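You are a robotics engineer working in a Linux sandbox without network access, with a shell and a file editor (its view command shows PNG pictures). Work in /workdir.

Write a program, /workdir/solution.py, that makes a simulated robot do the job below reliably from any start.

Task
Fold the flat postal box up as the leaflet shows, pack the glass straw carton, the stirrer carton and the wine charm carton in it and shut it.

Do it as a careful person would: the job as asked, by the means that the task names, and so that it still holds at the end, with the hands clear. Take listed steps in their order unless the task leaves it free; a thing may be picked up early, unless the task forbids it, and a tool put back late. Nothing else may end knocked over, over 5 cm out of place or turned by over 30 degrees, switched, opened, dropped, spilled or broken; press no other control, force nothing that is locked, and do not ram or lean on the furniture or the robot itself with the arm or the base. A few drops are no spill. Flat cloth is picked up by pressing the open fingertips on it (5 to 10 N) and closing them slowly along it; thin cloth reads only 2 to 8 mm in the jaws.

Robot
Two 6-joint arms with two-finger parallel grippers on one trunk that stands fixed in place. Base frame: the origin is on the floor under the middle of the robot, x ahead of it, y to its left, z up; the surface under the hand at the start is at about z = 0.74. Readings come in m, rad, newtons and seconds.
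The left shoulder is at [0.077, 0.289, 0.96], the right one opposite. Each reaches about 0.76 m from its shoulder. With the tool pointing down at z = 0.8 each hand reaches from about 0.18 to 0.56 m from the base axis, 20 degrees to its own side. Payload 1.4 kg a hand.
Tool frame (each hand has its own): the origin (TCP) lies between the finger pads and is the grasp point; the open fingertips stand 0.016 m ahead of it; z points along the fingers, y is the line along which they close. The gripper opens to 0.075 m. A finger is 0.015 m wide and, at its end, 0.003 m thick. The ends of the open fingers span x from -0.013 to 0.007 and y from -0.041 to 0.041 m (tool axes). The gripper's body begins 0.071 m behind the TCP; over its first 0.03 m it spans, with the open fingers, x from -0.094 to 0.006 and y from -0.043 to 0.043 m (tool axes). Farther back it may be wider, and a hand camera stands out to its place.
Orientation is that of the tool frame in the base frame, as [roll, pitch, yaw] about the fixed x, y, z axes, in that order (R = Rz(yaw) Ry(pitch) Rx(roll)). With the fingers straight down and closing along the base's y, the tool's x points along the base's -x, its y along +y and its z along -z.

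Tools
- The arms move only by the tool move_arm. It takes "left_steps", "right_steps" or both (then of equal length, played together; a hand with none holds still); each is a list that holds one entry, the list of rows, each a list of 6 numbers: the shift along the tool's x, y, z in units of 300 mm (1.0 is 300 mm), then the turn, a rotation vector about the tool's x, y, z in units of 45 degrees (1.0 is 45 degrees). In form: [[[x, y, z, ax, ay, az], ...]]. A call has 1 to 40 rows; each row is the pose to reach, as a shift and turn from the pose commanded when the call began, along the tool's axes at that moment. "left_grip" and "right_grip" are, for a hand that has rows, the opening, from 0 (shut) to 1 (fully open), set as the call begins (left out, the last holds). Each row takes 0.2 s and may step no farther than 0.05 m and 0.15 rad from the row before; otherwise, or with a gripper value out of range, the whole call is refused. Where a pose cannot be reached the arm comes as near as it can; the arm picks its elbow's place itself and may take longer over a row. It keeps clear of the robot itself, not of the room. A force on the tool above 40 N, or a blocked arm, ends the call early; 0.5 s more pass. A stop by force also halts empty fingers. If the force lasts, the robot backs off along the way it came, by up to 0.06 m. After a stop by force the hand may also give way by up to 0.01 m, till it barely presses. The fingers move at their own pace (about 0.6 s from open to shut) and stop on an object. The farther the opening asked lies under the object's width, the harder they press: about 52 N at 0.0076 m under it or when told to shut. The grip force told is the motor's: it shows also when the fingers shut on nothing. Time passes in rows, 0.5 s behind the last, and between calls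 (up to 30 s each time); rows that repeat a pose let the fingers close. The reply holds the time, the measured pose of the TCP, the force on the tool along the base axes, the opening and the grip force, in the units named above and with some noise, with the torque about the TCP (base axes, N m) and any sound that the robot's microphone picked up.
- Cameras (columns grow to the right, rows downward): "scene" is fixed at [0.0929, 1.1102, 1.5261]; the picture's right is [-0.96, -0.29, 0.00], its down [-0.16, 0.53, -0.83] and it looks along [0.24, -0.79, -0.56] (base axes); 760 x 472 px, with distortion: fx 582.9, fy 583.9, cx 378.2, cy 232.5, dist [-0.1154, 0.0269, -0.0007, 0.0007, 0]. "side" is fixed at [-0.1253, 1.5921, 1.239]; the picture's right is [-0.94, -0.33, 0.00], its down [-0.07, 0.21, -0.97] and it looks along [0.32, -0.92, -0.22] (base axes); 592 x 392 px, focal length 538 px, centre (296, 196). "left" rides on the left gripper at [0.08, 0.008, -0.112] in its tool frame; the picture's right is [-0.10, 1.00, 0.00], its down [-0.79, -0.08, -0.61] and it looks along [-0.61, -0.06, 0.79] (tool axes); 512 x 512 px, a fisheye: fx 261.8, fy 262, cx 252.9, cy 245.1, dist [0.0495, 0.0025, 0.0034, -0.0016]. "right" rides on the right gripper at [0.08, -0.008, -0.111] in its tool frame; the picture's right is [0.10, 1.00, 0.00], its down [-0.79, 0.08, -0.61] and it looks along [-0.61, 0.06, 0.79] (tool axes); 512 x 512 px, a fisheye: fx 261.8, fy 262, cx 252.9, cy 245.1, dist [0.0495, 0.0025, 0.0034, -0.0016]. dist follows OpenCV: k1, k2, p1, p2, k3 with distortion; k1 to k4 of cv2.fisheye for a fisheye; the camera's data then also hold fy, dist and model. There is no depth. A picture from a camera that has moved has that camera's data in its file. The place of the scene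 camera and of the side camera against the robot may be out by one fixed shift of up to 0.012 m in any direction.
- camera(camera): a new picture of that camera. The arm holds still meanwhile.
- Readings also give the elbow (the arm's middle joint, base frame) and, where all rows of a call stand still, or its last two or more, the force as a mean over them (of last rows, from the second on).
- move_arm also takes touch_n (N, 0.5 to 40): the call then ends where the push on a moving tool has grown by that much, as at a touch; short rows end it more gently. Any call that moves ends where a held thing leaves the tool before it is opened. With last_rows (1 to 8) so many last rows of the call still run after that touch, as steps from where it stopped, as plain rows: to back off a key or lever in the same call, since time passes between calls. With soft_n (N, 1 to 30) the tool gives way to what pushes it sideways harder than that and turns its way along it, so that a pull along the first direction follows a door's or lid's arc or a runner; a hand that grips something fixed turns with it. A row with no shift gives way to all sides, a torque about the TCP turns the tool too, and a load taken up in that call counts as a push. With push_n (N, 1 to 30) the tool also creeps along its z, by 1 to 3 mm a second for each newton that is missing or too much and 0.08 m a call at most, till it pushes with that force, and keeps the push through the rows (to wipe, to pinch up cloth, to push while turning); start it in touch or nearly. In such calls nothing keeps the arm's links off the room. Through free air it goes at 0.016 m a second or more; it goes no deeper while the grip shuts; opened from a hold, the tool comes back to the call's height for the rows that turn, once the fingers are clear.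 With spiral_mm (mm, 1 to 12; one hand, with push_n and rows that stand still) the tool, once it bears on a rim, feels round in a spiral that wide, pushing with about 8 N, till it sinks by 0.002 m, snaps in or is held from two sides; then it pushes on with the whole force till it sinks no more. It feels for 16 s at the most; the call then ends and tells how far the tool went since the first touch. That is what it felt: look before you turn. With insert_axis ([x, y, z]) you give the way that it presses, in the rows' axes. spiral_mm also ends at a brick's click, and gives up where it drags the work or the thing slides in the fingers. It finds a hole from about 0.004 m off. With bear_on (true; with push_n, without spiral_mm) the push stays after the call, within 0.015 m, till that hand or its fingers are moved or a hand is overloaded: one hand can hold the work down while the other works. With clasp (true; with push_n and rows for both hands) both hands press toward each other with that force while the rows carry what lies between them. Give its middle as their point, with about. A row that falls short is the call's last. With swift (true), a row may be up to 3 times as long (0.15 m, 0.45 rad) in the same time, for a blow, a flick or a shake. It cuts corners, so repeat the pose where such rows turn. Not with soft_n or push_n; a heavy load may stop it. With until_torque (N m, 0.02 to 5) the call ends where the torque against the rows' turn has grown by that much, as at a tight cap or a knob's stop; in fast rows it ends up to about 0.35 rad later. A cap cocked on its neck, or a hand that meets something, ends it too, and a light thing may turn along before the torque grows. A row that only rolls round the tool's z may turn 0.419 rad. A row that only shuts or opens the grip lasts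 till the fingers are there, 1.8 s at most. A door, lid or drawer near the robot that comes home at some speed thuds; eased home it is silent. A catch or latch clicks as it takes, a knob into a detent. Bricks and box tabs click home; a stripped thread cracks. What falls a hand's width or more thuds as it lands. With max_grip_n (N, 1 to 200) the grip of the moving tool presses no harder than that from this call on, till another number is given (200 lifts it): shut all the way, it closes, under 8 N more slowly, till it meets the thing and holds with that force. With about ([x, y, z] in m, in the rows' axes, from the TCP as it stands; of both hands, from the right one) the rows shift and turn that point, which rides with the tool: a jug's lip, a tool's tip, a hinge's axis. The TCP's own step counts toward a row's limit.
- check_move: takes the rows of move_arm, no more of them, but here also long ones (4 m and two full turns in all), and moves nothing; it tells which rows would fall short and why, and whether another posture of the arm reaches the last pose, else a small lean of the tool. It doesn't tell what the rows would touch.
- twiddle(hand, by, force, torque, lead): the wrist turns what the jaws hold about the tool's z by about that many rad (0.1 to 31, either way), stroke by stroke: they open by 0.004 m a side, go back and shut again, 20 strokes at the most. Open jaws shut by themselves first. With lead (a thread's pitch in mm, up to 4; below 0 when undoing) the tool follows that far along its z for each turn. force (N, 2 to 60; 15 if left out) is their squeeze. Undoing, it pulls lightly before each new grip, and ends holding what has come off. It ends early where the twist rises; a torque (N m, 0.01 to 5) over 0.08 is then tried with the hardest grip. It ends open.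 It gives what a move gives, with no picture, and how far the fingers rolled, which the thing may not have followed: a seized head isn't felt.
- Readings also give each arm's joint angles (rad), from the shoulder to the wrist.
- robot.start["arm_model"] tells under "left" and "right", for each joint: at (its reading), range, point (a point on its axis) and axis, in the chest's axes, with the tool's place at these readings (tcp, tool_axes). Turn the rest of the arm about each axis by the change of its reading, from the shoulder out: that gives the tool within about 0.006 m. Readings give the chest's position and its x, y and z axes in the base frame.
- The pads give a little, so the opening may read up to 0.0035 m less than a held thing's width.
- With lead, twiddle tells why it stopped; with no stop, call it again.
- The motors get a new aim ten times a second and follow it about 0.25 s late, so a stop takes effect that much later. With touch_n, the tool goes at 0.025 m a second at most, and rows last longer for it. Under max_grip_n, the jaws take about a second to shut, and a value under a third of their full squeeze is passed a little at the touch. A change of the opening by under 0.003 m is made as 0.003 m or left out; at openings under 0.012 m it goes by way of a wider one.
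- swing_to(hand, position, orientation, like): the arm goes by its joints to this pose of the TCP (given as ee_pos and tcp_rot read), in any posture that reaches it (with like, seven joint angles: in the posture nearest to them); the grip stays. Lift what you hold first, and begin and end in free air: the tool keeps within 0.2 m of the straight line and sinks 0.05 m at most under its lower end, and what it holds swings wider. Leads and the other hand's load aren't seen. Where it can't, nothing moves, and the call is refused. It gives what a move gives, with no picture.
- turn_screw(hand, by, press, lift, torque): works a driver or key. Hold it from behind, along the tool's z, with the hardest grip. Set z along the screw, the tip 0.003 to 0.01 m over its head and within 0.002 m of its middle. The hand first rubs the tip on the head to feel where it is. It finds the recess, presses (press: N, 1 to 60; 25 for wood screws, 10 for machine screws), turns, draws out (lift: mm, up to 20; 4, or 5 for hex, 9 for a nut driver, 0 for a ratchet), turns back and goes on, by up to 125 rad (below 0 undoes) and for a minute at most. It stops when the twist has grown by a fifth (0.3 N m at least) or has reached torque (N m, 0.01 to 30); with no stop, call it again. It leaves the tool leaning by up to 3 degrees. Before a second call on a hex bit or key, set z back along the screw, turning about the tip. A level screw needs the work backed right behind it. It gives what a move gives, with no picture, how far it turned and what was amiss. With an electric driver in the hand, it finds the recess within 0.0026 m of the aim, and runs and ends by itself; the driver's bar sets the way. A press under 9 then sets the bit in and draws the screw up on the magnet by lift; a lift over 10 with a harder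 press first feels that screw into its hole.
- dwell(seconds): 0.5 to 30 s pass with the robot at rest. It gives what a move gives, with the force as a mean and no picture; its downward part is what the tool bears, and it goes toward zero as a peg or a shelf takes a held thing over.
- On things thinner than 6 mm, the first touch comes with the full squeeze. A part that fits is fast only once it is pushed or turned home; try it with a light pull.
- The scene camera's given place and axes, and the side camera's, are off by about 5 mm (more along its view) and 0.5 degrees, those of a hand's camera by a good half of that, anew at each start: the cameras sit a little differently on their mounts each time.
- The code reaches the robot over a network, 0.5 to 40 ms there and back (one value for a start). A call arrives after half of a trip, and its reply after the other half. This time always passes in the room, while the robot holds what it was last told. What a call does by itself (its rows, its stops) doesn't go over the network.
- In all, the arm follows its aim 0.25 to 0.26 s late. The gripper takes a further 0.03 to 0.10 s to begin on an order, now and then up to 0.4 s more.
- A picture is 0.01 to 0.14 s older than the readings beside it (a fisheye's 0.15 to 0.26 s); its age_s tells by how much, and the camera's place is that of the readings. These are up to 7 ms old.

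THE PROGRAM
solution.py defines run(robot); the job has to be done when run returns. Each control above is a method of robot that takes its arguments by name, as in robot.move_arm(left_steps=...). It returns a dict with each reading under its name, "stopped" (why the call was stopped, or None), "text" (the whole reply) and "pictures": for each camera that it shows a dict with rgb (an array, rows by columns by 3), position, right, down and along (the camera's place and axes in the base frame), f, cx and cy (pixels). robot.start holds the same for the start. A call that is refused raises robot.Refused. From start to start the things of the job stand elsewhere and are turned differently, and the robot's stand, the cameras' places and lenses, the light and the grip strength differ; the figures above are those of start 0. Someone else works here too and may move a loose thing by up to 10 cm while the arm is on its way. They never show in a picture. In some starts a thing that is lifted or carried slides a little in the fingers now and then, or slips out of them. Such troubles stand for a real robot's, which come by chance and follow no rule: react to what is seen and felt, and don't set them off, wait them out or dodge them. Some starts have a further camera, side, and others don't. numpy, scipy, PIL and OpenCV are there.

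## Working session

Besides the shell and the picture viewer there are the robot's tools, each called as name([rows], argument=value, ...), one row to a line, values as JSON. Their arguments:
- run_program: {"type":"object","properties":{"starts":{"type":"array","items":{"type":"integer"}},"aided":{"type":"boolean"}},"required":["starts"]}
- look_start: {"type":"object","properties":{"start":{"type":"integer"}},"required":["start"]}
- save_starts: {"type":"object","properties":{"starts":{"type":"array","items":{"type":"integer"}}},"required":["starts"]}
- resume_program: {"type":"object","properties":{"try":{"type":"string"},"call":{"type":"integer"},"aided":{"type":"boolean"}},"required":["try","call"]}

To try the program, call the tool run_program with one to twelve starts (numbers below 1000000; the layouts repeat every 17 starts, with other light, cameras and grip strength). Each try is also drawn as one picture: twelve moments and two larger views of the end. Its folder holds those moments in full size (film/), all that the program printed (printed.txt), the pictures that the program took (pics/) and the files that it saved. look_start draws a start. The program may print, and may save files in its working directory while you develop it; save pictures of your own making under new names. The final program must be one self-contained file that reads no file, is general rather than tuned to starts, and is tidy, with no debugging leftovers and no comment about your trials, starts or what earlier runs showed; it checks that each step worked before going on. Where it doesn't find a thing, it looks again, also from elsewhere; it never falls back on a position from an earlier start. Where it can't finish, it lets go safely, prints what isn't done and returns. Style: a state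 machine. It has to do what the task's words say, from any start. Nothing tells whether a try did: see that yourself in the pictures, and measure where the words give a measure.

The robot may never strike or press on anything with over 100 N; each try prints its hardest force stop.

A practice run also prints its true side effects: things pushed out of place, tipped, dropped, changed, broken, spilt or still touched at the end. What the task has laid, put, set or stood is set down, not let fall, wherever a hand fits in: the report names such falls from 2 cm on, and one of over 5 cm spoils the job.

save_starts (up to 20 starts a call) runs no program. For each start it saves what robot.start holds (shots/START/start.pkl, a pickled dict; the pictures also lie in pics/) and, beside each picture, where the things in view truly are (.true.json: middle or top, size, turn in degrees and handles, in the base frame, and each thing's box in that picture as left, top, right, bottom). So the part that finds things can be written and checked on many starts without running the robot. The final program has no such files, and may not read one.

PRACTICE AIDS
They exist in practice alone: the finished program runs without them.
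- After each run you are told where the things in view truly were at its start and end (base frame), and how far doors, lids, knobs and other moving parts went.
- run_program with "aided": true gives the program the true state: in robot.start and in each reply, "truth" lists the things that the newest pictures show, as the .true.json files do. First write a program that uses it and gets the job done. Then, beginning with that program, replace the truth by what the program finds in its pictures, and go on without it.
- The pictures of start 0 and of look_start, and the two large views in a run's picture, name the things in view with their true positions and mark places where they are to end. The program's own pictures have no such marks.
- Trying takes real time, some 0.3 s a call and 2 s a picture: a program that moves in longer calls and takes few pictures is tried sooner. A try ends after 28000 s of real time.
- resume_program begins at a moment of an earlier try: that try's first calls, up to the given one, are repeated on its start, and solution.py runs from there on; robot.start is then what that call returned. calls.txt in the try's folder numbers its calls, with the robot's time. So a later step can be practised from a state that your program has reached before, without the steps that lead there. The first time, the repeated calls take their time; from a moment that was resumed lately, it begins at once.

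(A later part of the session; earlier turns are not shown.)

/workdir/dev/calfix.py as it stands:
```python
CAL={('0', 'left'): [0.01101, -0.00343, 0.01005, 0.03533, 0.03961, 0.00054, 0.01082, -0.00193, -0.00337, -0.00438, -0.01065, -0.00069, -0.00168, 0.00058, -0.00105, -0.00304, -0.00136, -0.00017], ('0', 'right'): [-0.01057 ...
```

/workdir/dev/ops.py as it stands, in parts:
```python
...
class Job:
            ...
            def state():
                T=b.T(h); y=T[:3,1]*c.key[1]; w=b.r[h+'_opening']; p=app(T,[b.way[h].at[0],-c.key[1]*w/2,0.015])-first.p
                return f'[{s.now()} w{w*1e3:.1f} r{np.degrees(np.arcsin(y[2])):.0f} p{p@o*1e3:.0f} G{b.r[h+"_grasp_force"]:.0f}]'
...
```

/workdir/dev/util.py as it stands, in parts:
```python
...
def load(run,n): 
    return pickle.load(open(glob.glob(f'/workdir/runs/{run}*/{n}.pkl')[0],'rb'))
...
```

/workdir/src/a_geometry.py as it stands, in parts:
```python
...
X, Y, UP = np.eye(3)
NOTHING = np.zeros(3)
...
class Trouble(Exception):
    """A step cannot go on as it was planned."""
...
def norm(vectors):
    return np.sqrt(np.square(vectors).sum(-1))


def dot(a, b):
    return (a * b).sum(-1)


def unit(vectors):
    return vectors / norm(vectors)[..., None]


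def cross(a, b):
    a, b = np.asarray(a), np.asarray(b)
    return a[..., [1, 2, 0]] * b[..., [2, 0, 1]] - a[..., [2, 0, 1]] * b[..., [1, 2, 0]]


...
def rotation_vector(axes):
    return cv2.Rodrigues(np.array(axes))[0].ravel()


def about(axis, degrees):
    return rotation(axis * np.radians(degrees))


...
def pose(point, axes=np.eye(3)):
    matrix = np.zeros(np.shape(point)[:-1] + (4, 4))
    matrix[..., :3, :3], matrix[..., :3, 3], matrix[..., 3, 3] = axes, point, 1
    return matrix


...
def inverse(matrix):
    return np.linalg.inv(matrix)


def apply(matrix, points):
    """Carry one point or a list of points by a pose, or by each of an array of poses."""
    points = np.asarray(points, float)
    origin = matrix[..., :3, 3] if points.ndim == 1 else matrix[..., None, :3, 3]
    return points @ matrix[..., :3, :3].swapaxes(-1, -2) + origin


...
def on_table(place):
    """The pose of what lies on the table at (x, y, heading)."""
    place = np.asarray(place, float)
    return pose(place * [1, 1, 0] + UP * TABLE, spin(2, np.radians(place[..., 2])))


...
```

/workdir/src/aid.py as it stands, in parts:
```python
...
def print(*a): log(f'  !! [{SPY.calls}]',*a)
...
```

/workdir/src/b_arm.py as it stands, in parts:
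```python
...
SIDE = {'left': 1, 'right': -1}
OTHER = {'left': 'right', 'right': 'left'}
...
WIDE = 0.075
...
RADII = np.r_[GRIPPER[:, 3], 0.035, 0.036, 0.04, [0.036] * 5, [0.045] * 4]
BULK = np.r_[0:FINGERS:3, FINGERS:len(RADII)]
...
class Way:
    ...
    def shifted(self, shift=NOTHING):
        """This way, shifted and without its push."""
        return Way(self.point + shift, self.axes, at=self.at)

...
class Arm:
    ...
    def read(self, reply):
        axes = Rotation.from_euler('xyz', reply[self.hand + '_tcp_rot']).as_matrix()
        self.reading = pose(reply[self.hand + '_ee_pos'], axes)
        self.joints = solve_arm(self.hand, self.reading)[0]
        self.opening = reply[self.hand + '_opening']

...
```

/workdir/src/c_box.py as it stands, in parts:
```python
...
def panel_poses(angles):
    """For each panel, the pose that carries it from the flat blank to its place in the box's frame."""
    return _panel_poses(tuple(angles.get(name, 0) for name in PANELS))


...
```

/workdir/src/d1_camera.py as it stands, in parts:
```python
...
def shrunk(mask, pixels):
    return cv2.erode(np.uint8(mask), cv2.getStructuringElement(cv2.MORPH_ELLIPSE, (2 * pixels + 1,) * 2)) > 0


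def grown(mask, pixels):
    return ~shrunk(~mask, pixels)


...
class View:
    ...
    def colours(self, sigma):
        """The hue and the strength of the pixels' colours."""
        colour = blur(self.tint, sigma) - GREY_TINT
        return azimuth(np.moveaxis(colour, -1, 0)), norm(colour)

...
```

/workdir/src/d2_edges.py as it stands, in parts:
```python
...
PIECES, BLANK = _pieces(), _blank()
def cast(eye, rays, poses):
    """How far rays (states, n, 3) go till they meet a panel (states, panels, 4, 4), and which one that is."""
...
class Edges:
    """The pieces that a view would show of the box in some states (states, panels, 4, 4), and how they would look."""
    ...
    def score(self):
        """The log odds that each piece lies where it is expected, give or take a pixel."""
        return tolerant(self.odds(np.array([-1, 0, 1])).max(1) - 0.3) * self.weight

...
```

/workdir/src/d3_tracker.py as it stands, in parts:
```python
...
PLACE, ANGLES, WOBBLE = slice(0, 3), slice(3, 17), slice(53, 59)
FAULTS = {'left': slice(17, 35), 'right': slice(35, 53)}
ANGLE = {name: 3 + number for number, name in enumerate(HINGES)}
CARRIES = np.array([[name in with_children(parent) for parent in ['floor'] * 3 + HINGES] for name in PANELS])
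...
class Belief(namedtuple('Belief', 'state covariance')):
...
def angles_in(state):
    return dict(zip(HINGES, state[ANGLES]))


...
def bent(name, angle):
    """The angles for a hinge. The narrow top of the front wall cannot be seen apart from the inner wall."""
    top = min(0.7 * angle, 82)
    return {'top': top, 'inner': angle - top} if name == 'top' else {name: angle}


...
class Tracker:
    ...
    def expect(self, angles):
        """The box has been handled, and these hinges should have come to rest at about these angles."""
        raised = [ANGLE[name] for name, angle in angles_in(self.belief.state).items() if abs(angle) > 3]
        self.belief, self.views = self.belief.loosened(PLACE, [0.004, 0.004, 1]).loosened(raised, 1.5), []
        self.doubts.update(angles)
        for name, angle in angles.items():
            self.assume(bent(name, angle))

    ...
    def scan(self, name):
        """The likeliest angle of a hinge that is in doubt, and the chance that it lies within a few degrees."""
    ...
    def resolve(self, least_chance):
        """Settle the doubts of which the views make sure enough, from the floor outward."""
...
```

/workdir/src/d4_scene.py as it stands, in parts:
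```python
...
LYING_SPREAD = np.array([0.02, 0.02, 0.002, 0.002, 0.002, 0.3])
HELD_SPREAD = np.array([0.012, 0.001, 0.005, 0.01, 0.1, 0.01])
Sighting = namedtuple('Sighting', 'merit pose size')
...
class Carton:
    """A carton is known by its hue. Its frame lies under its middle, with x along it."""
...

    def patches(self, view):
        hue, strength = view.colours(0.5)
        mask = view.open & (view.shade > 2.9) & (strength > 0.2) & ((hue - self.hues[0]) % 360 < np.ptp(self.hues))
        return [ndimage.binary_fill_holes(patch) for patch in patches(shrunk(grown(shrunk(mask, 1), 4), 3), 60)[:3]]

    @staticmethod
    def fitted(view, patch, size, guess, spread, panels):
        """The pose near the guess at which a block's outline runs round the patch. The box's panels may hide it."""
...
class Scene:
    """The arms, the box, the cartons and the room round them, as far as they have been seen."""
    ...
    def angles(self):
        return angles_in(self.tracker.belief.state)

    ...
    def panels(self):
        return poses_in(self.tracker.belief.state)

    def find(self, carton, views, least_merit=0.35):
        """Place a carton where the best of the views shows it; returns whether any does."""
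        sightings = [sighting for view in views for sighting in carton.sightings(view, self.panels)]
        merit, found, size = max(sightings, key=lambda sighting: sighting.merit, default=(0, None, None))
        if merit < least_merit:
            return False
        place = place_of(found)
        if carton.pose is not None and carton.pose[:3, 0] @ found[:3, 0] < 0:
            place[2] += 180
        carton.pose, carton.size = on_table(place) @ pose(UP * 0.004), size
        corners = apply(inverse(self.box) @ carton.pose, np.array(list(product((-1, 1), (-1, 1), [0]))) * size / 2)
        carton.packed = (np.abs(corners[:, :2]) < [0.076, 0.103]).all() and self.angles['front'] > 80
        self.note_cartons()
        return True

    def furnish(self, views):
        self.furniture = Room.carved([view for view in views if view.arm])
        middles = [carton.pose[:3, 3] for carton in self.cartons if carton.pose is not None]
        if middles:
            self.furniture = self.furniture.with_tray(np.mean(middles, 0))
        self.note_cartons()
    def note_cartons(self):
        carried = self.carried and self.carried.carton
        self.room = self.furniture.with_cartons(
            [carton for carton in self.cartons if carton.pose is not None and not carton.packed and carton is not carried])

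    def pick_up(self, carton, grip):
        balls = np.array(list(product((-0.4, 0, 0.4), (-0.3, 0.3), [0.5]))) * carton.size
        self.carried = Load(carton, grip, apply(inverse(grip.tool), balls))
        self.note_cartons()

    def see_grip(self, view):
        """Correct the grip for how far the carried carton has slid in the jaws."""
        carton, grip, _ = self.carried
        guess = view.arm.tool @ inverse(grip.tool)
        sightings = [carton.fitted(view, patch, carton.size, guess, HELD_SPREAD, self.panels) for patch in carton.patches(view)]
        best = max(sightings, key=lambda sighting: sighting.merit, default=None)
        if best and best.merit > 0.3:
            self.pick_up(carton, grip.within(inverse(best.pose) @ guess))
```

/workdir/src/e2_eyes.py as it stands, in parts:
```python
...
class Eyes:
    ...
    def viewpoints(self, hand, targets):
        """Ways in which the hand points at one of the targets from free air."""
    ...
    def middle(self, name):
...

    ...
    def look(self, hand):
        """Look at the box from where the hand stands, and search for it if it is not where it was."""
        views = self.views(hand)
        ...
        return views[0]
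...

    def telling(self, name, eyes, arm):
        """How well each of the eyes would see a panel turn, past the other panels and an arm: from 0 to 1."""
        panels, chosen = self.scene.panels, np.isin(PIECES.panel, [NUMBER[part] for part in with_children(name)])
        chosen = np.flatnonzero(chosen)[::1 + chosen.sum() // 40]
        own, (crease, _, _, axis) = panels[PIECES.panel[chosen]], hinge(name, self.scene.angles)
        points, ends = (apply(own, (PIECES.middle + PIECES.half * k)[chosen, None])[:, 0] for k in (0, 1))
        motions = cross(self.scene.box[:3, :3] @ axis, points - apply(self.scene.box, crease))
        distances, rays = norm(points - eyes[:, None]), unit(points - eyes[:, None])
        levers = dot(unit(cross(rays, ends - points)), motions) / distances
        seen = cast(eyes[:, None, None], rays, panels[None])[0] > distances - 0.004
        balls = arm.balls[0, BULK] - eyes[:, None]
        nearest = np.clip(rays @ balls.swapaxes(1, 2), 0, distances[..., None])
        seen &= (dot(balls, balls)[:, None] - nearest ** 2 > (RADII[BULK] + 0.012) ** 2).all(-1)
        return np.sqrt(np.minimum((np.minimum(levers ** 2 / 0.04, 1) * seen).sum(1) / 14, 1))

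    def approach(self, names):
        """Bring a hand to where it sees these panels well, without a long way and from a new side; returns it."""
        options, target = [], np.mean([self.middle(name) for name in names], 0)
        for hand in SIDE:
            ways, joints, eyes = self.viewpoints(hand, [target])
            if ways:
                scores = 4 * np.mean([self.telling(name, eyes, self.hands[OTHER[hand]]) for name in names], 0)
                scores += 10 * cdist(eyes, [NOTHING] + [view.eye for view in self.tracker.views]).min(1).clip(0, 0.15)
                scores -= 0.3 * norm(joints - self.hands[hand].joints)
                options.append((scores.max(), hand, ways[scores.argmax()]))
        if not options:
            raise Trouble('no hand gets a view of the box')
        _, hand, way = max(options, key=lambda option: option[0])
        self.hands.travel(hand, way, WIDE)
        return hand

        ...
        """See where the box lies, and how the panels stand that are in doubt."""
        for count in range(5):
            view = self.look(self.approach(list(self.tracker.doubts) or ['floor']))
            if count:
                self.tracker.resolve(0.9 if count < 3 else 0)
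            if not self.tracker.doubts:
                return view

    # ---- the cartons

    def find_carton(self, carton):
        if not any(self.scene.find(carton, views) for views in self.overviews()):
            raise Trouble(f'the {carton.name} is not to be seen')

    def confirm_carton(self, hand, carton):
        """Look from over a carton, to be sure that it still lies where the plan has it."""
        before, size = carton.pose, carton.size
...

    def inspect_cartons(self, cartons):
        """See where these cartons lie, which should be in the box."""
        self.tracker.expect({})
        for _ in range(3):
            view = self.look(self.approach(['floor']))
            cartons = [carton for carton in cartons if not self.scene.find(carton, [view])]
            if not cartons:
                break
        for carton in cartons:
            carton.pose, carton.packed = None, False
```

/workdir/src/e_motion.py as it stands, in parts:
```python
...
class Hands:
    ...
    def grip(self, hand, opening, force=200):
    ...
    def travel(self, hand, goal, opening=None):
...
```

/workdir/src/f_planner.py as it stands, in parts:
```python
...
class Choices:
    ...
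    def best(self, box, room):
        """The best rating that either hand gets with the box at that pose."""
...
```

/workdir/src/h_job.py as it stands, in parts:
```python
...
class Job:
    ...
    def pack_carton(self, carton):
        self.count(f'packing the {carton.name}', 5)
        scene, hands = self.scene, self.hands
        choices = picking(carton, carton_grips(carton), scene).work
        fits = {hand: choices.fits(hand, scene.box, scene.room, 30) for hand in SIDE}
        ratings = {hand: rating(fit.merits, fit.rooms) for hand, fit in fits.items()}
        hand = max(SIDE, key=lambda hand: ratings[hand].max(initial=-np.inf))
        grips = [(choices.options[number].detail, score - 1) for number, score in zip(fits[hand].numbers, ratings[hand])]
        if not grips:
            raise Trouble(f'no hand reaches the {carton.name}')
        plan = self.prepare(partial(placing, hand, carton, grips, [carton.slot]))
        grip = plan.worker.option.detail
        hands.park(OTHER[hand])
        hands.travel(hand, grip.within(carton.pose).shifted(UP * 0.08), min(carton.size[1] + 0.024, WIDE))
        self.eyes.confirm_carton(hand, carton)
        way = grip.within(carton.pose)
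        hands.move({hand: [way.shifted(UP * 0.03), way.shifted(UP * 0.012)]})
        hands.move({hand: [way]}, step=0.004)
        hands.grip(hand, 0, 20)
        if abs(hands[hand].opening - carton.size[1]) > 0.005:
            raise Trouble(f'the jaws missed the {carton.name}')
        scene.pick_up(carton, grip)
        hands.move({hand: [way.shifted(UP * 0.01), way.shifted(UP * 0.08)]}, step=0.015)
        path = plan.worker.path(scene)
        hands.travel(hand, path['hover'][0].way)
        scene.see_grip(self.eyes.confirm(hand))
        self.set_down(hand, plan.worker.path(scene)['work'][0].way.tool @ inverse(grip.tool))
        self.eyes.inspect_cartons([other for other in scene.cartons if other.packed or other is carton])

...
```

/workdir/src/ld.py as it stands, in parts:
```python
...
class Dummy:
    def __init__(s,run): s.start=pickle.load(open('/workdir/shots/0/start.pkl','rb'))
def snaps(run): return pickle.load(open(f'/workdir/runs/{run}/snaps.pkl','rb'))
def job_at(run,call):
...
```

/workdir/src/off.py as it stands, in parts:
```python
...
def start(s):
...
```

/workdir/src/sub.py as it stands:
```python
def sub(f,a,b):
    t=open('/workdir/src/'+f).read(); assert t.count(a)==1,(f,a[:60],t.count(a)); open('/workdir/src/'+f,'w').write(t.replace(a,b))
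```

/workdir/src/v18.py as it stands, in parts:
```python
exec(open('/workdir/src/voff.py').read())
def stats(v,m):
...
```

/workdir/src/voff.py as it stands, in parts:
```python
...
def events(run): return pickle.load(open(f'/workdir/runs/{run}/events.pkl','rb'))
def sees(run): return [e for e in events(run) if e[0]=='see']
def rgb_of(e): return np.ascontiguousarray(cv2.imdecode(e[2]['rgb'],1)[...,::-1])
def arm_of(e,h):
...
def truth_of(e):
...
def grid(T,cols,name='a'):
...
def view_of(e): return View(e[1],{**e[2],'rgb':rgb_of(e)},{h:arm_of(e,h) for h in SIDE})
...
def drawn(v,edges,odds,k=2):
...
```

```bash
cd /workdir/src; cat d1_camera.py d2_edges.py
```

```text
# ======================================================================== pictures

LENS = np.array([0.08, 0, -0.112])
CARD_TINT, GREY_TINT = np.array([[0.22, 0.4], [0.05, 0.15]])
SCALES = (1, 2, 4)


def sample(image, pixels):
    """The image's values at pixels (..., 2); 0 outside it."""
    flat = pixels.reshape(-1, 2).astype(np.float32)
    values = cv2.remap(image, np.resize(flat, (len(flat) // 500 + 1, 500, 2)), None, cv2.INTER_LINEAR)
    return values.reshape(-1, *image.shape[2:])[:len(flat)].reshape(pixels.shape[:-1] + image.shape[2:])


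def blur(image, sigma):
    return cv2.GaussianBlur(image.astype(np.float32), (0, 0), sigma)


def shrunk(mask, pixels):
    return cv2.erode(np.uint8(mask), cv2.getStructuringElement(cv2.MORPH_ELLIPSE, (2 * pixels + 1,) * 2)) > 0


def grown(mask, pixels):
    return ~shrunk(~mask, pixels)


def patches(mask, least_area):
    """The connected parts of a mask, the largest first."""
    _, labels, sizes, _ = cv2.connectedComponentsWithStats(np.uint8(mask))
    areas = sizes[1:, cv2.CC_STAT_AREA]
    return [labels == number + 1 for number in np.argsort(-areas)[:np.count_nonzero(areas >= least_area)]]


class View:
    """A picture, the pose of its camera, and what its pixels show.

    `shade` is the logarithm of brightness. `tint` holds the logarithms of red over green and of green over blue,
    freed of the camera's cast.
    """

    def __init__(self, name, picture, arms):
        self.name, self.arm = name, copy(arms.get(name))
        self.given = pose(picture['position'], frame(np.array(picture['along']), np.array(picture['right'])))
        self.pose = self.arm.camera_correction(self.arm.faults) @ self.given if self.arm else self.given
        self.focus = np.array([picture['f'], picture.get('fy', picture['f'])])
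        self.centre = np.array([picture['cx'], picture['cy']])
        k = picture.get('dist', np.zeros(5))
        if picture.get('model') == 'fisheye':
            self.angles = np.linspace(0, 1.6, 200)
            self.radii = self.angles * np.polyval([*k[::-1], 1], self.angles ** 2)
        else:
            self.angles = np.linspace(0, 0.9, 200)
            self.radii = np.tan(self.angles) * np.polyval([k[4], k[1], k[0], 1], np.tan(self.angles) ** 2)
        self.rgb = picture['rgb'].astype(np.float32) + 4
        self.open = ~self.covered(arms.values()) & grown(blur(self.rgb.max(2), 2) > 22, 1)
        self.shade, self.tint = np.log(self.rgb.mean(2)), -np.diff(np.log(blur(self.rgb, 0.8)))
        spots = self.project(np.mgrid[0.25:0.6:30j, -0.05:0.45:30j, TABLE:TABLE:1j].reshape(3, -1).T)
        spots = spots[self.shows(self.open, spots)]
        if len(spots):
            self.tint -= np.float32(np.median(sample(self.tint, spots), 0) - CARD_TINT)

    def moved_to(self, camera_pose):
        """The same picture, as if it had been taken from there."""
        view = copy(self)
        view.pose, view.slopes = camera_pose, self.slopes
        return view

    @property
    def eye(self):
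        return self.pose[:3, 3]

    def project(self, points):
        local = (points - self.eye) @ self.pose[:3, :3]
        aside = norm(local[..., :2]) + 1e-9
        radius = np.interp(np.arctan2(aside, local[..., 2]), self.angles, self.radii)
        return local[..., :2] * (radius / aside)[..., None] * self.focus + self.centre

    def rays(self, pixels):
        aside = (pixels - self.centre) / self.focus
        radius = norm(aside)[..., None] + 1e-9
        angle = np.interp(radius, self.radii, self.angles)
        return np.concatenate([aside / radius * np.sin(angle), np.cos(angle)], -1) @ self.pose[:3, :3].T

    def on_level(self, pixels, height):
        rays = self.rays(pixels)
        return self.eye + rays * (height - self.eye[2]) / np.minimum(rays[..., 2:], -0.01)

    @staticmethod
    def shows(mask, pixels):
        return sample(np.uint8(mask), pixels) > 0

    def covered(self, arms):
        """The pixels that the arms hide."""
        height, width = self.rgb.shape[:2]
        balls = np.vstack([arm.true_balls for arm in arms]) - self.eye
        radii = np.tile(RADII + np.interp(RADII, [0.002, 0.012, 0.019], [0, 0.006, 0]), len(arms))
        radii += 0.002 + 0.025 * norm(balls)
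        far = norm(balls) > radii + 0.005
        rays = self.rays(np.stack(np.meshgrid(np.arange(1.5, width, 4), np.arange(1.5, height, 4)), -1))
        inside = (rays @ unit(balls[far]).T - np.sqrt(1 - (radii / norm(balls))[far] ** 2)).max(-1)
        return cv2.resize(inside, (width, height)) > 0

    @cached_property
    def brown(self):
        """The pixels that show card or wood."""
        red, yellow = np.moveaxis(blur(self.tint, 1), -1, 0)
        return self.open & (red + yellow > 0.33) & (red > 0.04) & (yellow > 0.15) & (yellow < red + 0.32)

    def colours(self, sigma):
        """The hue and the strength of the pixels' colours."""
        colour = blur(self.tint, sigma) - GREY_TINT
        return azimuth(np.moveaxis(colour, -1, 0)), norm(colour)

    @cached_property
    def table(self):
        """The pixels that surely show the table or card, and not the floor, which is yellower."""
        hue, _ = self.colours(3)
        mask = shrunk(self.brown & (blur(self.tint.sum(2), 1.5) > 0.47) & (hue < 61), 1)
        pixels = np.stack(np.meshgrid(*map(np.arange, mask.shape[::-1])), -1)
        return np.any([mask & False] + patches(mask, 4000), 0) & (self.rays(pixels)[..., 2] < -0.3)

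    @cached_property
    def slopes(self):
        """Slopes of shade, redness and depth of colour; curvatures of shade at three scales; and where they hold."""
        valid = shrunk(grown(self.brown, 2), 3) & self.open
        planes = np.dstack([self.shade, self.tint[..., 0], self.tint.sum(2)])
        filled = blur(planes * valid[..., None], 4) / (blur(valid, 4)[..., None] + 1e-6)
        shade, red, depth = np.moveaxis(np.where(valid[..., None], planes, filled), -1, 0)

        def derivative(plane, sigma, dx, dy):
            return cv2.Sobel(blur(plane, sigma), -1, dx, dy, ksize=1 if dx * dy == 0 else 3) * (
                sigma ** (dx + dy) / (4 if dx * dy else 1 if dx + dy == 2 else 2))

        first = [derivative(plane, sigma, *order) for plane, sigma in ((shade, 1), (red, 1.8), (depth, 1.3))
                 for order in ((1, 0), (0, 1))]
        second = [derivative(shade, sigma, *order) for sigma in SCALES for order in ((2, 0), (1, 1), (0, 2))]
        return cv2.merge(first + second + [np.float32(shrunk(valid, 2))])

    @cached_property
    def cardness(self):
        """From -1 on wood to 1 on card, which is less red than the wood near it, or of a deeper colour in shade."""
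        def local(plane, mask, sigma):
            return ndimage.uniform_filter(plane * mask, sigma) / (ndimage.uniform_filter(np.float32(mask), sigma) + 1e-4)

        brown = self.brown & (self.colours(3)[0] < 62)
        red, depth = local(self.tint[..., 0], brown, 7), local(self.tint.sum(2), brown, 5)
        paler = local(red - 0.3 * depth, brown & (depth < 0.8), 220) - (red - 0.3 * depth)
        values = np.clip(np.maximum(paler / 0.015, (depth - 0.8) / 0.1), -1, 1)
        return np.float32(np.where(brown, values, -0.5 * self.open))


# ======================================================================== the box's edges in a picture

CUT, FOLD, SLOT = range(3)
Pieces = namedtuple('Pieces', 'panel parent sort middle half')


def _pieces():
    """Short straight pieces of the blank's cut edges, creases and slots; each runs clockwise round its panel."""
    def on_crease(name, ends):
        return np.abs((ends - PANELS[name].crease) @ cross(UP, PANELS[name].axis)).max() < 0.0002

    lines = [('floor', SLOT, np.array([[-0.0699, 0.057 * side - 0.013, 0], [-0.0699, 0.057 * side + 0.013, 0]]))
             for side in (1, -1)]
    for name, panel in PANELS.items():
        corners = np.c_[panel.outline, np.zeros(len(panel.outline))]
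        if cv2.contourArea(np.float32(panel.outline), True) > 0:
            corners = corners[::-1]
        for ends in np.stack([corners, np.roll(corners, -1, 0)], 1):
            if not any(on_crease(child, ends) for child in HINGES if PANELS[child].parent == name):
                lines.append((name, FOLD if panel.parent and on_crease(name, ends) else CUT, ends))
    rows = []
    for name, sort, (a, b) in lines:
        count = int(norm(b - a) / 0.015 + 0.6)
        rows += [(NUMBER[name], NUMBER[PANELS[name].parent or name], sort,
                  a + (b - a) * (k + 0.5) / count + UP * CARD / 2, (b - a) / count / 2) for k in range(count)]
    return Pieces(*map(np.array, zip(*rows)))


def _blank():
    """For each millimetre of the flat blank, the number of its panel."""
    numbers = np.full((700, 700), -1, np.int16)
    for number, panel in enumerate(PANELS.values()):
        cv2.fillPoly(numbers, [np.int32((panel.outline[:, ::-1] * 1000 + 350) * 8)], number, shift=3)
    return numbers


PIECES, BLANK = _pieces(), _blank()


def cast(eye, rays, poses):
    """How far rays (states, n, 3) go till they meet a panel (states, panels, 4, 4), and which one that is."""
    axes = poses[..., :3, :3]
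    eyes, rays = (eye - poses[..., None, :3, 3]) @ axes, rays[:, None] @ axes
    reach = (CARD / 2 - eyes[..., 2]) / (rays[..., 2] + 1e-12)
    cells = np.clip((eyes[..., :2] + rays[..., :2] * reach[..., None]) * 1000 + 350.5, 0, len(BLANK) - 1).astype(int)
    reach[(BLANK[cells[..., 0], cells[..., 1]] != np.arange(len(PANELS))[:, None]) | (reach < 0)] = np.inf
    return reach.min(1), reach.argmin(1)


DAYLIGHT = np.array([0.77, 0.19, 1])
RIM_BAND, SLIT, CREASE, CONTRAST, PLAIN = range(5)

# For each look of an edge, how much the cues speak for it (as log odds). The columns: the change of shade as it is
# expected, and either way; the changes of redness and of depth of colour; darkness; ripple; and a constant.
EVIDENCE = np.array([[0.0, 0.0, 1.13, 0.0, 0.8, 1.09, -1.84],
                     [0.0, 0.0, 0.0, 0.0, 1.6, 0.0, -1.01],
                     [0.0, 0.0, 0.0, 0.0, 1.2, 0.0, -0.87],
                     [1.67, 0.0, 0.0, 0.29, 0.0, 0.0, -2.09],
                     [0.0, 1.63, 0.79, 0.0, 0.0, -0.64, -1.45]])


def shade_of(normals):
    return np.log(0.37 + 0.63 * np.maximum(normals @ DAYLIGHT, 0))


def tolerant(odds, sigma=0):
    """Log odds that allow for a piece being hidden by something unforeseen, or lying some pixels aside."""
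    ratios = np.exp(np.minimum(odds, 3.5))
    return np.log(0.15 + 0.85 * (ndimage.gaussian_filter1d(ratios, sigma) if sigma else ratios))


class Edges:
    """The pieces that a view would show of the box in some states (states, panels, 4, 4), and how they would look."""

    def __init__(self, view, poses, chosen=slice(None)):
        panel, parent, sort, middle, half = (column[chosen] for column in PIECES)
        own = poses[:, panel]
        middle, half = apply(own, middle[:, None])[..., 0, :], (own[..., :3, :3] @ half[..., None])[..., 0]
        normal, other = own[..., :3, 2], poses[:, parent][..., :3, 2]
        outward, back, distance = unit(cross(normal, half)), unit(view.eye - middle), norm(view.eye - middle)
        across = unit(cross(back, half))
        across *= np.sign(dot(across, outward))[..., None]

        def beside(offset):
            """The normal of the face that is seen there, its distance from the piece's panel, and if it is wood."""
            rays = unit(middle + across * offset - view.eye)
            reach, met = cast(view.eye, rays, poses)
            normals, wood = np.take_along_axis(poses[..., :3, 2], met[..., None], 1), reach > 9
            normals = np.where(wood[..., None], UP, normals * -np.sign(dot(normals, rays))[..., None])
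            return normals, np.abs(dot(view.eye + rays * np.minimum(reach, 9)[..., None] - middle, normal)), wood

        (near, near_gap, near_wood), (far, far_gap, far_wood) = beside(-0.0028), beside(0.0028)
        flush = (dot(near, far) > 0.985) & (np.maximum(near_gap, far_gap) < 0.002)
        contrast, wood = shade_of(far) - shade_of(near), far_wood * 1 - near_wood
        band = (sort == CUT) & (dot(outward, back) > 0.1) & ~flush
        look = np.select([np.abs(contrast) > 0.3, (sort == FOLD) & (wood == 0), flush, band],
                         [CONTRAST, CREASE, SLIT, RIM_BAND], PLAIN)
        width = np.select([look == CREASE, band, sort == SLOT], [0.005, CARD * dot(outward, back), 0.004], 0.0015)

        # The line that shows lies on one of the card's faces; a cut face is dark, and joins the darker side.
        hollow = np.where(np.minimum(dot(normal, back), dot(other, back)) > 0, 1, -1)
        corner = (normal + other) * (hollow / np.maximum(1 + dot(normal, other), 0.8))[..., None]
        face = np.sign(dot(normal, back)) * np.where(band, -np.sign(contrast) * (look == CONTRAST), 1)
        point = middle + np.where((sort == FOLD)[:, None], corner, normal * face[..., None]) * CARD / 2

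        seen = (cast(view.eye, unit(point - view.eye), poses)[0] > norm(point - view.eye) - 0.002)
        seen &= flush | (sort != SLOT)
        self.view, (self.state, number) = view, np.nonzero(seen)
        self.piece, self.point, self.look = np.arange(len(PIECES.panel))[chosen][number], point[seen], look[seen]
        self.contrast, self.wood = np.clip(contrast[seen] / 0.4, -1, 1), wood[seen]
        self.pixel = view.project(self.point)
        self.along = view.project(self.point + half[seen]) - self.pixel
        sideways = view.project(self.point + across[seen] * 0.001) - self.pixel
        self.normal = unit(self.along[:, ::-1] * [1, -1] + 1e-9)
        self.normal *= np.sign(dot(self.normal, sideways))[:, None]
        self.weight = np.minimum(norm(self.along) / 4.5, 1) * (sample(view.slopes, self.pixel)[:, -1] > 0.99)
        self.sigma = (width * view.focus[0] / distance)[seen] * 0.45

    def cues(self, offsets):
        """The cues (pieces, offsets, cues) with the pieces shifted sideways by some pixels, and where they hold."""
        pixels = self.pixel[:, None] + self.normal[:, None] * offsets[:, None]
        values = sample(self.view.slopes, pixels + np.multiply.outer([-0.8, -0.4, 0, 0.4, 0.8], self.along[:, None]))
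        x, y = np.float32(self.normal.T[..., None])
        ripple = np.abs(values[..., 0] * y - values[..., 1] * x).mean(0)
        values = values.mean(0)
        shade, red, depth = (values[..., k] * x + values[..., k + 1] * y for k in (0, 2, 4))
        shares = [np.interp(self.sigma, SCALES, row)[:, None] for row in np.eye(3)]
        dark = sum(share * (values[..., k] * x * x + 2 * values[..., k + 1] * x * y + values[..., k + 2] * y * y)
                   for k, share in zip((6, 9, 12), shares))
        contrast, wood = self.contrast[:, None], self.wood[:, None] * (1 - np.abs(self.contrast[:, None]))
        dark /= np.where(self.look == CREASE, 0.008, 0.03)[:, None]
        cues = [np.arcsinh(shade / 0.03) * contrast, np.arcsinh(np.abs(shade) / 0.015), np.arcsinh(red / 0.006) * wood,
                np.arcsinh(depth / 0.025) * -contrast, np.arcsinh(dark), np.arcsinh(ripple / 0.015), 1 + 0 * shade]
        return np.stack(cues, -1), values[..., 15] > 0.99

    def odds(self, offsets):
        """The log odds (pieces, offsets) that a piece lies so many pixels aside; 0 where the picture does not tell."""
        cues, valid = self.cues(offsets)
        return (cues @ EVIDENCE[self.look][..., None])[..., 0] * valid

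    def score(self):
        """The log odds that each piece lies where it is expected, give or take a pixel."""
        return tolerant(self.odds(np.array([-1, 0, 1])).max(1) - 0.3) * self.weight

    def levers(self):
        """How many pixels each piece moves sideways for a twist (shift, turn about the base's origin)."""
        slopes = dot(self.view.project(self.point + np.eye(3)[:, None] * 1e-4) - self.pixel, self.normal).T / 1e-4
        return np.hstack([slopes, cross(self.point, slopes)])
```

View /workdir/v/a.png

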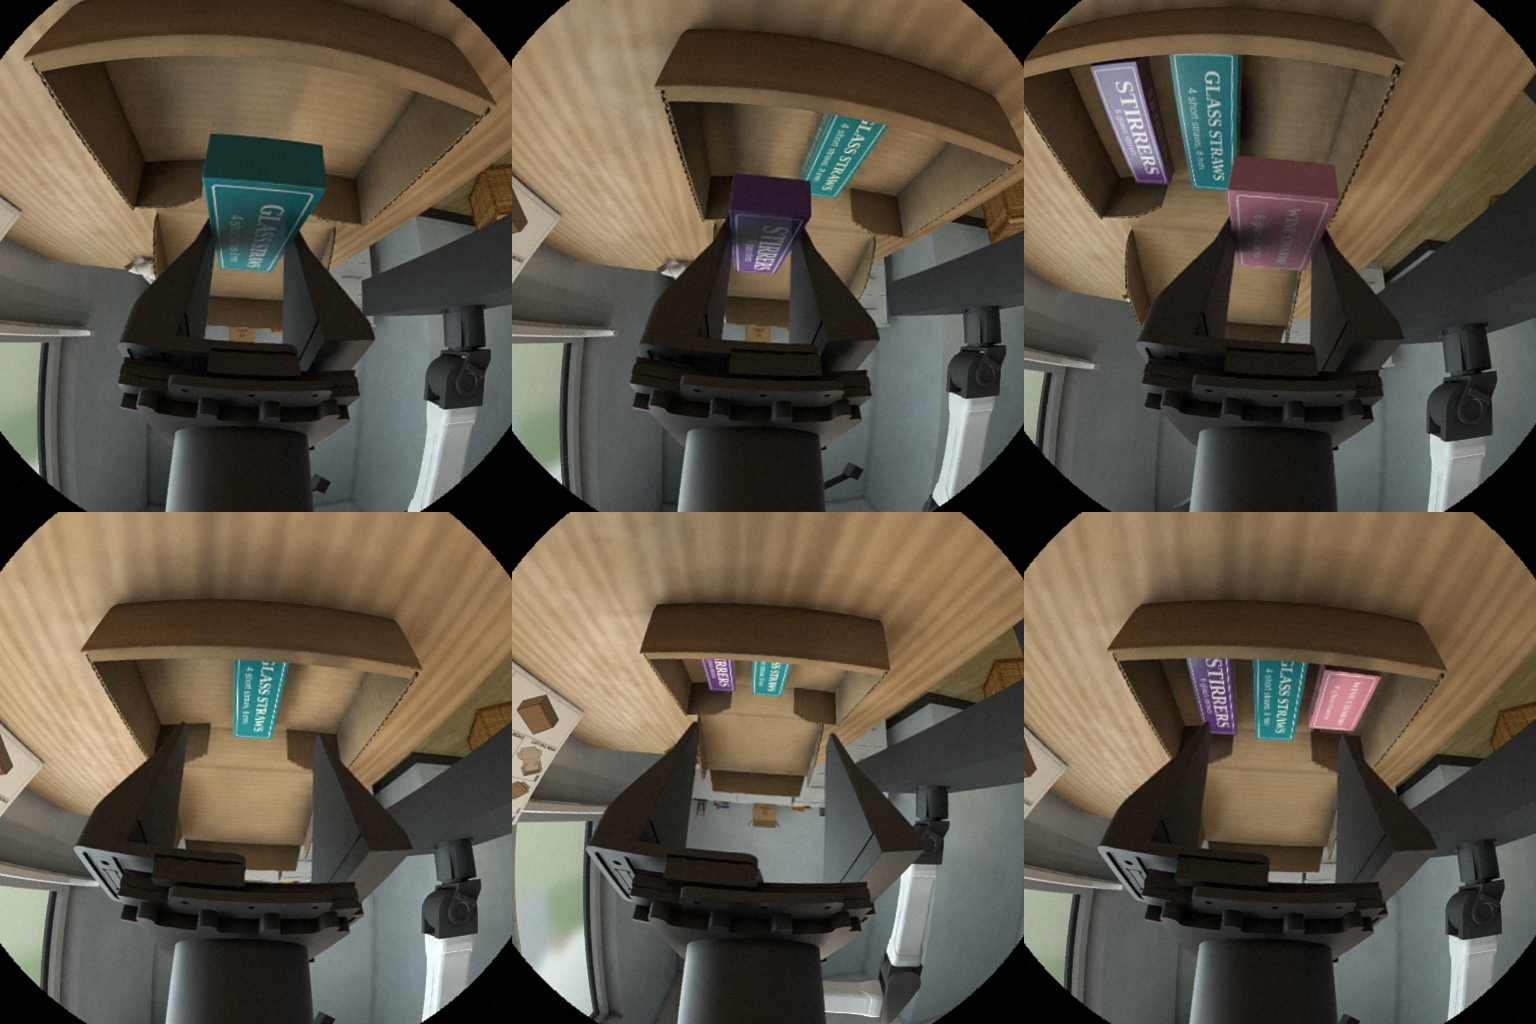

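```bash
cd /workdir/src; cat > v20.py <<'E'
exec(open('/workdir/src/voff.py').read())
S=sees('097_start0'); C=Scene(pickle.load(open('/workdir/shots/0/start.pkl','rb'))).cartons; T=[]
for i,c,box in ((4,1,(180,140)),(7,2,(170,130)),(8,1,(120,110)),(1,0,(170,110))):
    v=view_of(S[i]); im=np.uint8(np.clip((v.rgb/255)**0.6*300,0,255))[...,::-1].copy(); k=2
    im=cv2.resize(im,None,fx=k,fy=k,interpolation=cv2.INTER_NEAREST)
    for m,col in [(v.open,(0,0,255))]+[(p,(0,255,0)) for p in C[c].patches(v)]:
        cs,_=cv2.findContours(cv2.resize(np.uint8(m),None,fx=k,fy=k,interpolation=cv2.INTER_NEAREST),cv2.RETR_LIST,cv2.CHAIN_APPROX_NONE); cv2.drawContours(im,cs,-1,col,1)
    T.append(im[box[1]*k:(box[1]+170)*k,box[0]*k:(box[0]+170)*k])
    if i==4: h,s=v.colours(0.5); print([(y,v.rgb[y,255],h[y,255].round(),s[y,255].round(2),v.open[y,255]) for y in range(170,275,15)])
grid(T,4)
E
python3 v20.py
```

```text
[(170, array([118.,  99.,  72.], dtype=float32), np.float64(58.0), np.float64(0.35), np.True_), (185, array([46., 30., 46.], dtype=float32), np.float64(-48.0), np.float64(0.64), np.True_), (200, array([44., 29., 47.], dtype=float32), np.float64(-49.0), np.float64(0.67), np.True_), (215, array([54., 47., 62.], dtype=float32), np.float64(-67.0), np.float64(0.31), np.True_), (230, array([55., 54., 60.], dtype=float32), np.float64(-77.0), np.float64(0.14), np.True_), (245, array([73., 72., 83.], dtype=float32), np.float64(-81.0), np.float64(0.14), np.True_), (260, array([124., 109., 132.], dtype=float32), np.float64(-60.0), np.float64(0.22), np.True_)]
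```

View /workdir/v/a.png

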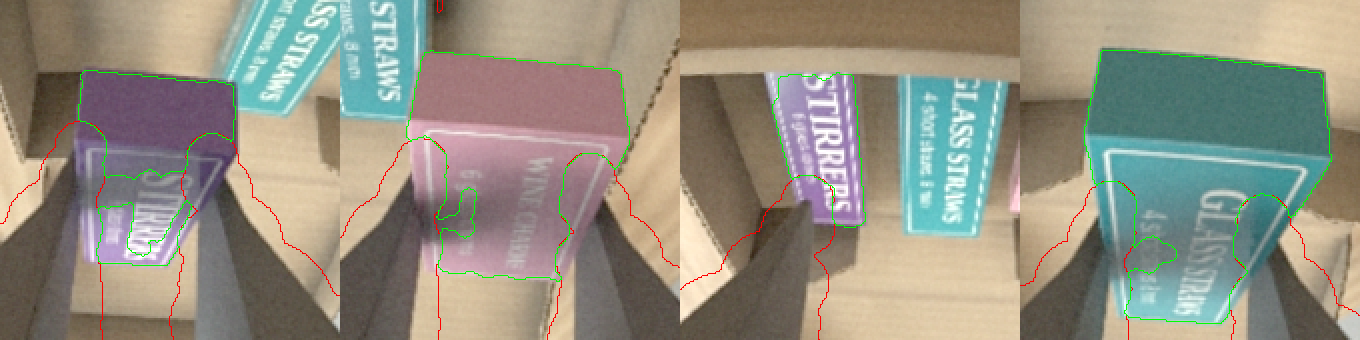

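```bash
cd /workdir/src; python3 - <<'E'
from sub import sub
def cut(f,a,b,new=''):
    t=open(f).read(); i=t.index(a); j=t.index(b,i) if b else len(t); open(f,'w').write(t[:i]+new+t[j:])
sub('d4_scene.py',"""        return [ndimage.binary_fill_holes(patch) for patch in patches(shrunk(grown(shrunk(mask, 1), 4), 3), 60)[:3]]
""","""        mask = joined(patches(shrunk(grown(shrunk(mask, 1), 4), 3), 60), mask)
        return [ndimage.binary_fill_holes(patch) for patch in patches(shrunk(grown(mask, 16), 16), 60)[:3]]
""")
sub('d4_scene.py',"""    def patches(self, view):
""","""    def patches(self, view):
        \"\"\"The patches of the carton's hue, closed over its print and its highlights.\"\"\"
""")
sub('d1_camera.py',"np.any([mask & False] + patches(mask, 4000), 0)","joined(patches(mask, 4000), mask)")
sub('d1_camera.py',"""class View:""","""def joined(masks, like):
    return np.any([np.zeros_like(like), *masks], 0)


class View:""")
sub('d4_scene.py',"""        corners = apply(inverse(self.box) @ carton.pose, np.array(list(product((-1, 1), (-1, 1), [0]))) * size / 2)
        carton.packed = (np.abs(corners[:, :2]) < [0.076, 0.103]).all() and self.angles['front'] > 80
        self.note_cartons()
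        return True
""","""        self.note_cartons()
        return True

    def in_box(self, carton):
        if carton.pose is None or self.angles['front'] < 80:
            return False
        return (np.abs(apply(inverse(self.box), carton.pose[:3, 3])[:2]) < [0.06, 0.09]).all()
""")
cut('d4_scene.py','        if best and best.merit > 0.3:',None,'''        if best and best.merit > 0.3:
            slid = (inverse(guess) @ best.pose)[0, 3]
            self.pick_up(carton, grip.shifted(-X * slid * (abs(slid) > 0.003)))
''')
sub('d4_scene.py',"has slid in the jaws","has slid lengthwise in the jaws")
sub('d4_scene.py',"HELD_SPREAD = np.array([0.012, 0.001, 0.005, 0.01, 0.1, 0.01])","HELD_SPREAD = np.array([0.006, 0.002, 0.004, 0.01, 0.05, 0.01])")
cut('e2_eyes.py','    def approach(self, names):','    # ---- the cartons','''    def approach(self, target, worth):
        """Bring a hand to where its view is worth the most, without a long way and from a new side; returns it."""
        options = []
        for hand in SIDE:
            ways, joints, eyes = self.viewpoints(hand, [target])
            if ways:
                scores = 4 * worth(eyes, self.hands[OTHER[hand]]) - 0.3 * norm(joints - self.hands[hand].joints)
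                scores += 10 * cdist(eyes, [NOTHING] + [view.eye for view in self.tracker.views]).min(1).clip(0, 0.15)
                options.append((scores.max(), hand, ways[scores.argmax()]))
        if not options:
            raise Trouble('no hand gets a view of the box')
        _, hand, way = max(options, key=lambda option: option[0])
        self.hands.travel(hand, way, WIDE)
        return hand

    def inspect(self):
        """See where the box lies, and how the panels stand that are in doubt."""
        def worth(eyes, arm):
            return np.mean([self.telling(name, eyes, arm) for name in names], 0)

        for count in range(5):
            names = list(self.tracker.doubts) or ['floor']
            self.look(self.approach(np.mean([self.middle(name) for name in names], 0), worth))
            if count:
                self.tracker.resolve(0.9 if count < 3 else 0)
            if not self.tracker.doubts:
                break

''')
sub('e2_eyes.py','''    def telling(self, name, eyes, arm):
        """How well each of the eyes would see a panel turn, past the other panels and an arm: from 0 to 1."""
''','''    def in_sight(self, points, eyes, arm):
        """For each of the eyes, which of the points it would see past the box's panels and an arm."""
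        distances, rays = norm(points - eyes[:, None]), unit(points - eyes[:, None])
        seen = cast(eyes[:, None, None], rays, self.scene.panels[None])[0] > distances - 0.004
        balls = arm.balls[0, BULK] - eyes[:, None]
        nearest = np.clip(rays @ balls.swapaxes(1, 2), 0, distances[..., None])
        return seen & (dot(balls, balls)[:, None] - nearest ** 2 > (RADII[BULK] + 0.012) ** 2).all(-1)

    def telling(self, name, eyes, arm):
        """How well each of the eyes would see a panel turn: from 0 to 1."""
''')
cut('e2_eyes.py','''        distances, rays = norm(points - eyes[:, None]), unit(points - eyes[:, None])
        levers''','    def approach(','''        rays = points - eyes[:, None]
        levers = dot(unit(cross(rays, ends - points)), motions) / norm(rays)
        told = np.minimum(levers ** 2 / 0.04, 1) * self.in_sight(points, eyes, arm)
        return np.sqrt(np.minimum(told.sum(1) / 14, 1))

''')
cut('e2_eyes.py','    def inspect_cartons(',None,'''    def inspect_cartons(self, cartons):
        """Look into the box, and count those of these cartons as packed that are seen in it."""
        def worth(eyes, arm):
            return 2 * self.in_sight(np.vstack([carton.corners for carton in cartons]), eyes, arm).mean(1)

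        self.tracker.expect({})
        for _ in range(3):
            view = self.look(self.approach(self.middle('floor'), worth))
            for carton in cartons:
                carton.packed = self.scene.find(carton, [view]) and self.scene.in_box(carton)
            cartons = [carton for carton in cartons if not carton.packed]
            if not cartons:
                break
        for carton in cartons:
            carton.pose = None
        self.scene.note_cartons()
''')
sub('d4_scene.py',"""    def patches(self, view):
""","""    @property
    def corners(self):
        return apply(self.pose, np.array(list(product((-0.5, 0.5), (-0.5, 0.5), [1]))) * self.size)

    def patches(self, view):
""")
E
grep -n "inspect()\|approach(" *.py | grep -v "^v\|^t\|aid"; cat > v21.py <<'E'
exec(open('/workdir/src/voff.py').read())
S=sees('097_start0'); sc=Scene(pickle.load(open('/workdir/shots/0/start.pkl','rb'))); C=sc.cartons
for i,c in ((1,0),(4,1),(7,2),(2,0),(5,0),(5,1),(8,0),(8,1),(8,2),(0,0),(3,1),(6,2)):
    e=S[i]; v=view_of(e); T=e[3]['truth'][C[c].name]; box,ang=truth_of(e); P=pose(np.array(T['centre'])-UP*C[c].size[2]/2+[0,0.004,0],about(UP,T['yaw']))
    for p in C[c].patches(v):
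        s=Carton.fitted(v,p,C[c].size,P,HELD_SPREAD if e[3]['carried'] else LYING_SPREAD,box@panel_poses(ang)); D=inverse(P)@s.pose
        print(i,c,p.sum(),'%.2f'%s.merit,np.round(D[:3,3]*1e3,1),np.degrees(rotation_vector(D[:3,:3])).round(1))
E
python3 v21.py; time python3 v15.py 2>&1 | tail -3; cat v15.py
```

```text
e2_eyes.py:113:    def approach(self, target, worth):
e2_eyes.py:135:            self.look(self.approach(np.mean([self.middle(name) for name in names], 0), worth))
e2_eyes.py:163:            view = self.look(self.approach(self.middle('floor'), worth))
h_job.py:110:            self.eyes.inspect()
h_job.py:206:        self.eyes.inspect()
1 0 11577 0.48 [-0.5  0.6 -0. ] [0.2 0.2 0.1]
4 1 5017 0.42 [ 1.2  0.9 -0.1] [-0.   0.2  0.2]
7 2 8931 0.57 [ 0.2  0.5 -1.4] [-0.4 -0.1  0.1]
7 2 314 -0.27 [-0. -0. -0.] [0. 0. 0.]
7 2 159 -0.35 [-21.3  -6.5   2.1] [ 0.1 -0.8  0.3]
2 0 3693 0.62 [-2.7  0.5  1.4] [-0.  -0.  -0.1]
5 0 1135 0.50 [-0.1  0.6 -1. ] [-0.   0.   0.8]
5 1 866 0.52 [ 6.2  0.8 -3.1] [-0.   0.1 -3.1]
8 0 3816 0.62 [-4.4  1.1  2.1] [ 0.   0.  -0.1]
8 1 2490 0.41 [12.4 -2.6 -4.9] [-0.   0.  -0.4]
8 2 3541 0.64 [0.1 0.5 0.3] [ 0.  -0.  -0.5]
0 0 10168 1.00 [-1.8 -1.3  2.2] [0.  0.  0.6]
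3 1 5652 0.97 [-0.1 -1.6 -1. ] [-0.  -0.1  0.7]
6 2 5129 0.62 [ 2.  -1.2 -3.8] [ 0.  -0.   0.9]
    for n in eval(sys.argv[1]):
                  ~~~~~~~~^^^
IndexError: list index out of range
exec(open('/workdir/src/voff.py').read())
for n in eval(sys.argv[1]):
    st,tr=shot(n); sc=Scene(st); t=time.process_time()
    V=[View(c,st['pictures'][c],sc.arms) for c in ('scene','left','right')]; ok=sc.tracker.search(V); d=sc.tracker.belief.state[:3]-true_place(tr); d[2]=wrap(d[2]); out=''
    qs=[quality(sc.tracker.match(v,sc.tracker.belief)) for v in V]
    for c in sc.cartons:
        out+=' |'
        for v in V[::2]:
            S=list(c.sightings(v,sc.panels))
            if not S or c.name not in tr: out+=' -'; continue
            s=max(S,key=lambda s:s.merit); T=tr[c.name]; out+=' %.2f:%.0f/%.0f'%(s.merit,norm(s.pose[:2,3]-T['centre'][:2])*1e3,(azimuth(s.pose[:3,0])-T['yaw']+90)%180-90)+'S'*int(s.size[2]>0.03)
    print(n,'ok' if ok else 'NO',np.round(d*[1e3,1e3,1]).astype(int),np.round(qs,1),out,'%.0fs'%(time.process_time()-t))
real	0m0.928s
user	0m0.905s
sys	0m0.086s
```

```bash
cd /workdir/src; cat > rp.py <<'E'
# offline replay of the tracker from events: replay(run, on) calls on(kind,args,scene,info) after each call
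exec(open('/workdir/src/voff.py').read())
def replay(run,on=None,first=0,last=1e9,before=None):
    EV=events(run); sc=Scene(pickle.load(open('/workdir/shots/0/start.pkl','rb'))); V={}; S=[e for e in EV if e[0]=='see']; cur=None
    if first:
        SN=pickle.load(open(f'/workdir/runs/{run}/snaps.pkl','rb')); first=max(c for c in SN if c<=first); t=SN[first]['scene'][2]['tracker'][2]
        sc.tracker.belief=Belief(*t['belief']); sc.tracker.usual_quality.update(t['usual'])
        for h in SIDE: sc.arms[h].faults=sc.tracker.belief.state[FAULTS[h]]
    def arg(a):
        if type(a) is tuple and a[:2]==('@','View'):
            if a[2] not in V:
                e=S[a[2]]; A={h:arm_of(e,h) for h in SIDE}
                for h in SIDE: A[h].faults=sc.arms[h].faults
                V[a[2]]=View(e[1],{**e[2],'rgb':rgb_of(e)},A); V[a[2]].id=a[2]; V[a[2]].e=e
            return V[a[2]]
        return [arg(x) for x in a] if type(a) is list else a
    for e in EV:
        if e[0]=='see': cur=e
        if cur and cur[3]['call']>last: break
        if e[0]!='call' or first and (not cur or cur[3]['call']<=first): continue
        a=arg(e[2])
        if e[1]=='find': a[0]=sc.cartons[a[0]]
        if e[1]=='see_grip': continue
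        if before: before(e[1],a,sc,cur)
        r=getattr(sc.tracker if hasattr(sc.tracker,e[1]) else sc,e[1])(*a)
        if on: on(e[1],a,sc,cur,r)
    return sc
E
cat > v22.py <<'E'
exec(open('/workdir/src/rp.py').read())
name=sys.argv[2]; T=[]
def before(k,a,sc,cur):
    t=sc.tracker
    if k=='resolve' and name in t.doubts:
        true=truth_of(cur)[1][name]; st=t.belief.state; tried=np.arange(true-16,true+20,2); print(cur[3]['call'],true,t.scan(name)); T.clear()
        poses=on_table(st[PLACE])@[panel_poses({**angles_in(st),**bent(name,x)}) for x in tried]; ch=CARRIES[:,ANGLE[name]][PIECES.panel]
        for v in t.views:
            E=Edges(v,poses,ch); print(np.bincount(E.state,E.score(),len(tried)).round(1))
            for x in (8,13):
                E=Edges(v,poses[[x]],ch); im=drawn(v,E,E.score()/(E.weight+1e-9),3); c=np.int32(np.clip(E.pixel.mean(0)*3,230,1536-230)); T.append(im[c[1]-230:c[1]+230,c[0]-230:c[0]+230])
replay(sys.argv[1],None,int(sys.argv[3]),int(sys.argv[4]),before); grid(T[0::2]+T[1::2],len(T)//2)
E
python3 v22.py 095_start0 wing_l 649 700
```

```text
700 100.5 (np.float64(111.48521414948145), np.float64(0.9999965374955275))
[-25.3 -24.6 -23.8 -23.4 -23.  -22.3 -18.7 -13.7  -6.1  -4.2 -12.8  -8.9  16.1   7.6  15.8  -4.1  -6.6  -7.3]
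[-23.5 -22.8 -21.8 -21.2 -20.6 -18.3 -15.7 -11.4 -13.  -16.9 -12.3  -8.4  10.1  14.8  18.5   4.   -0.4  -3.3]
```

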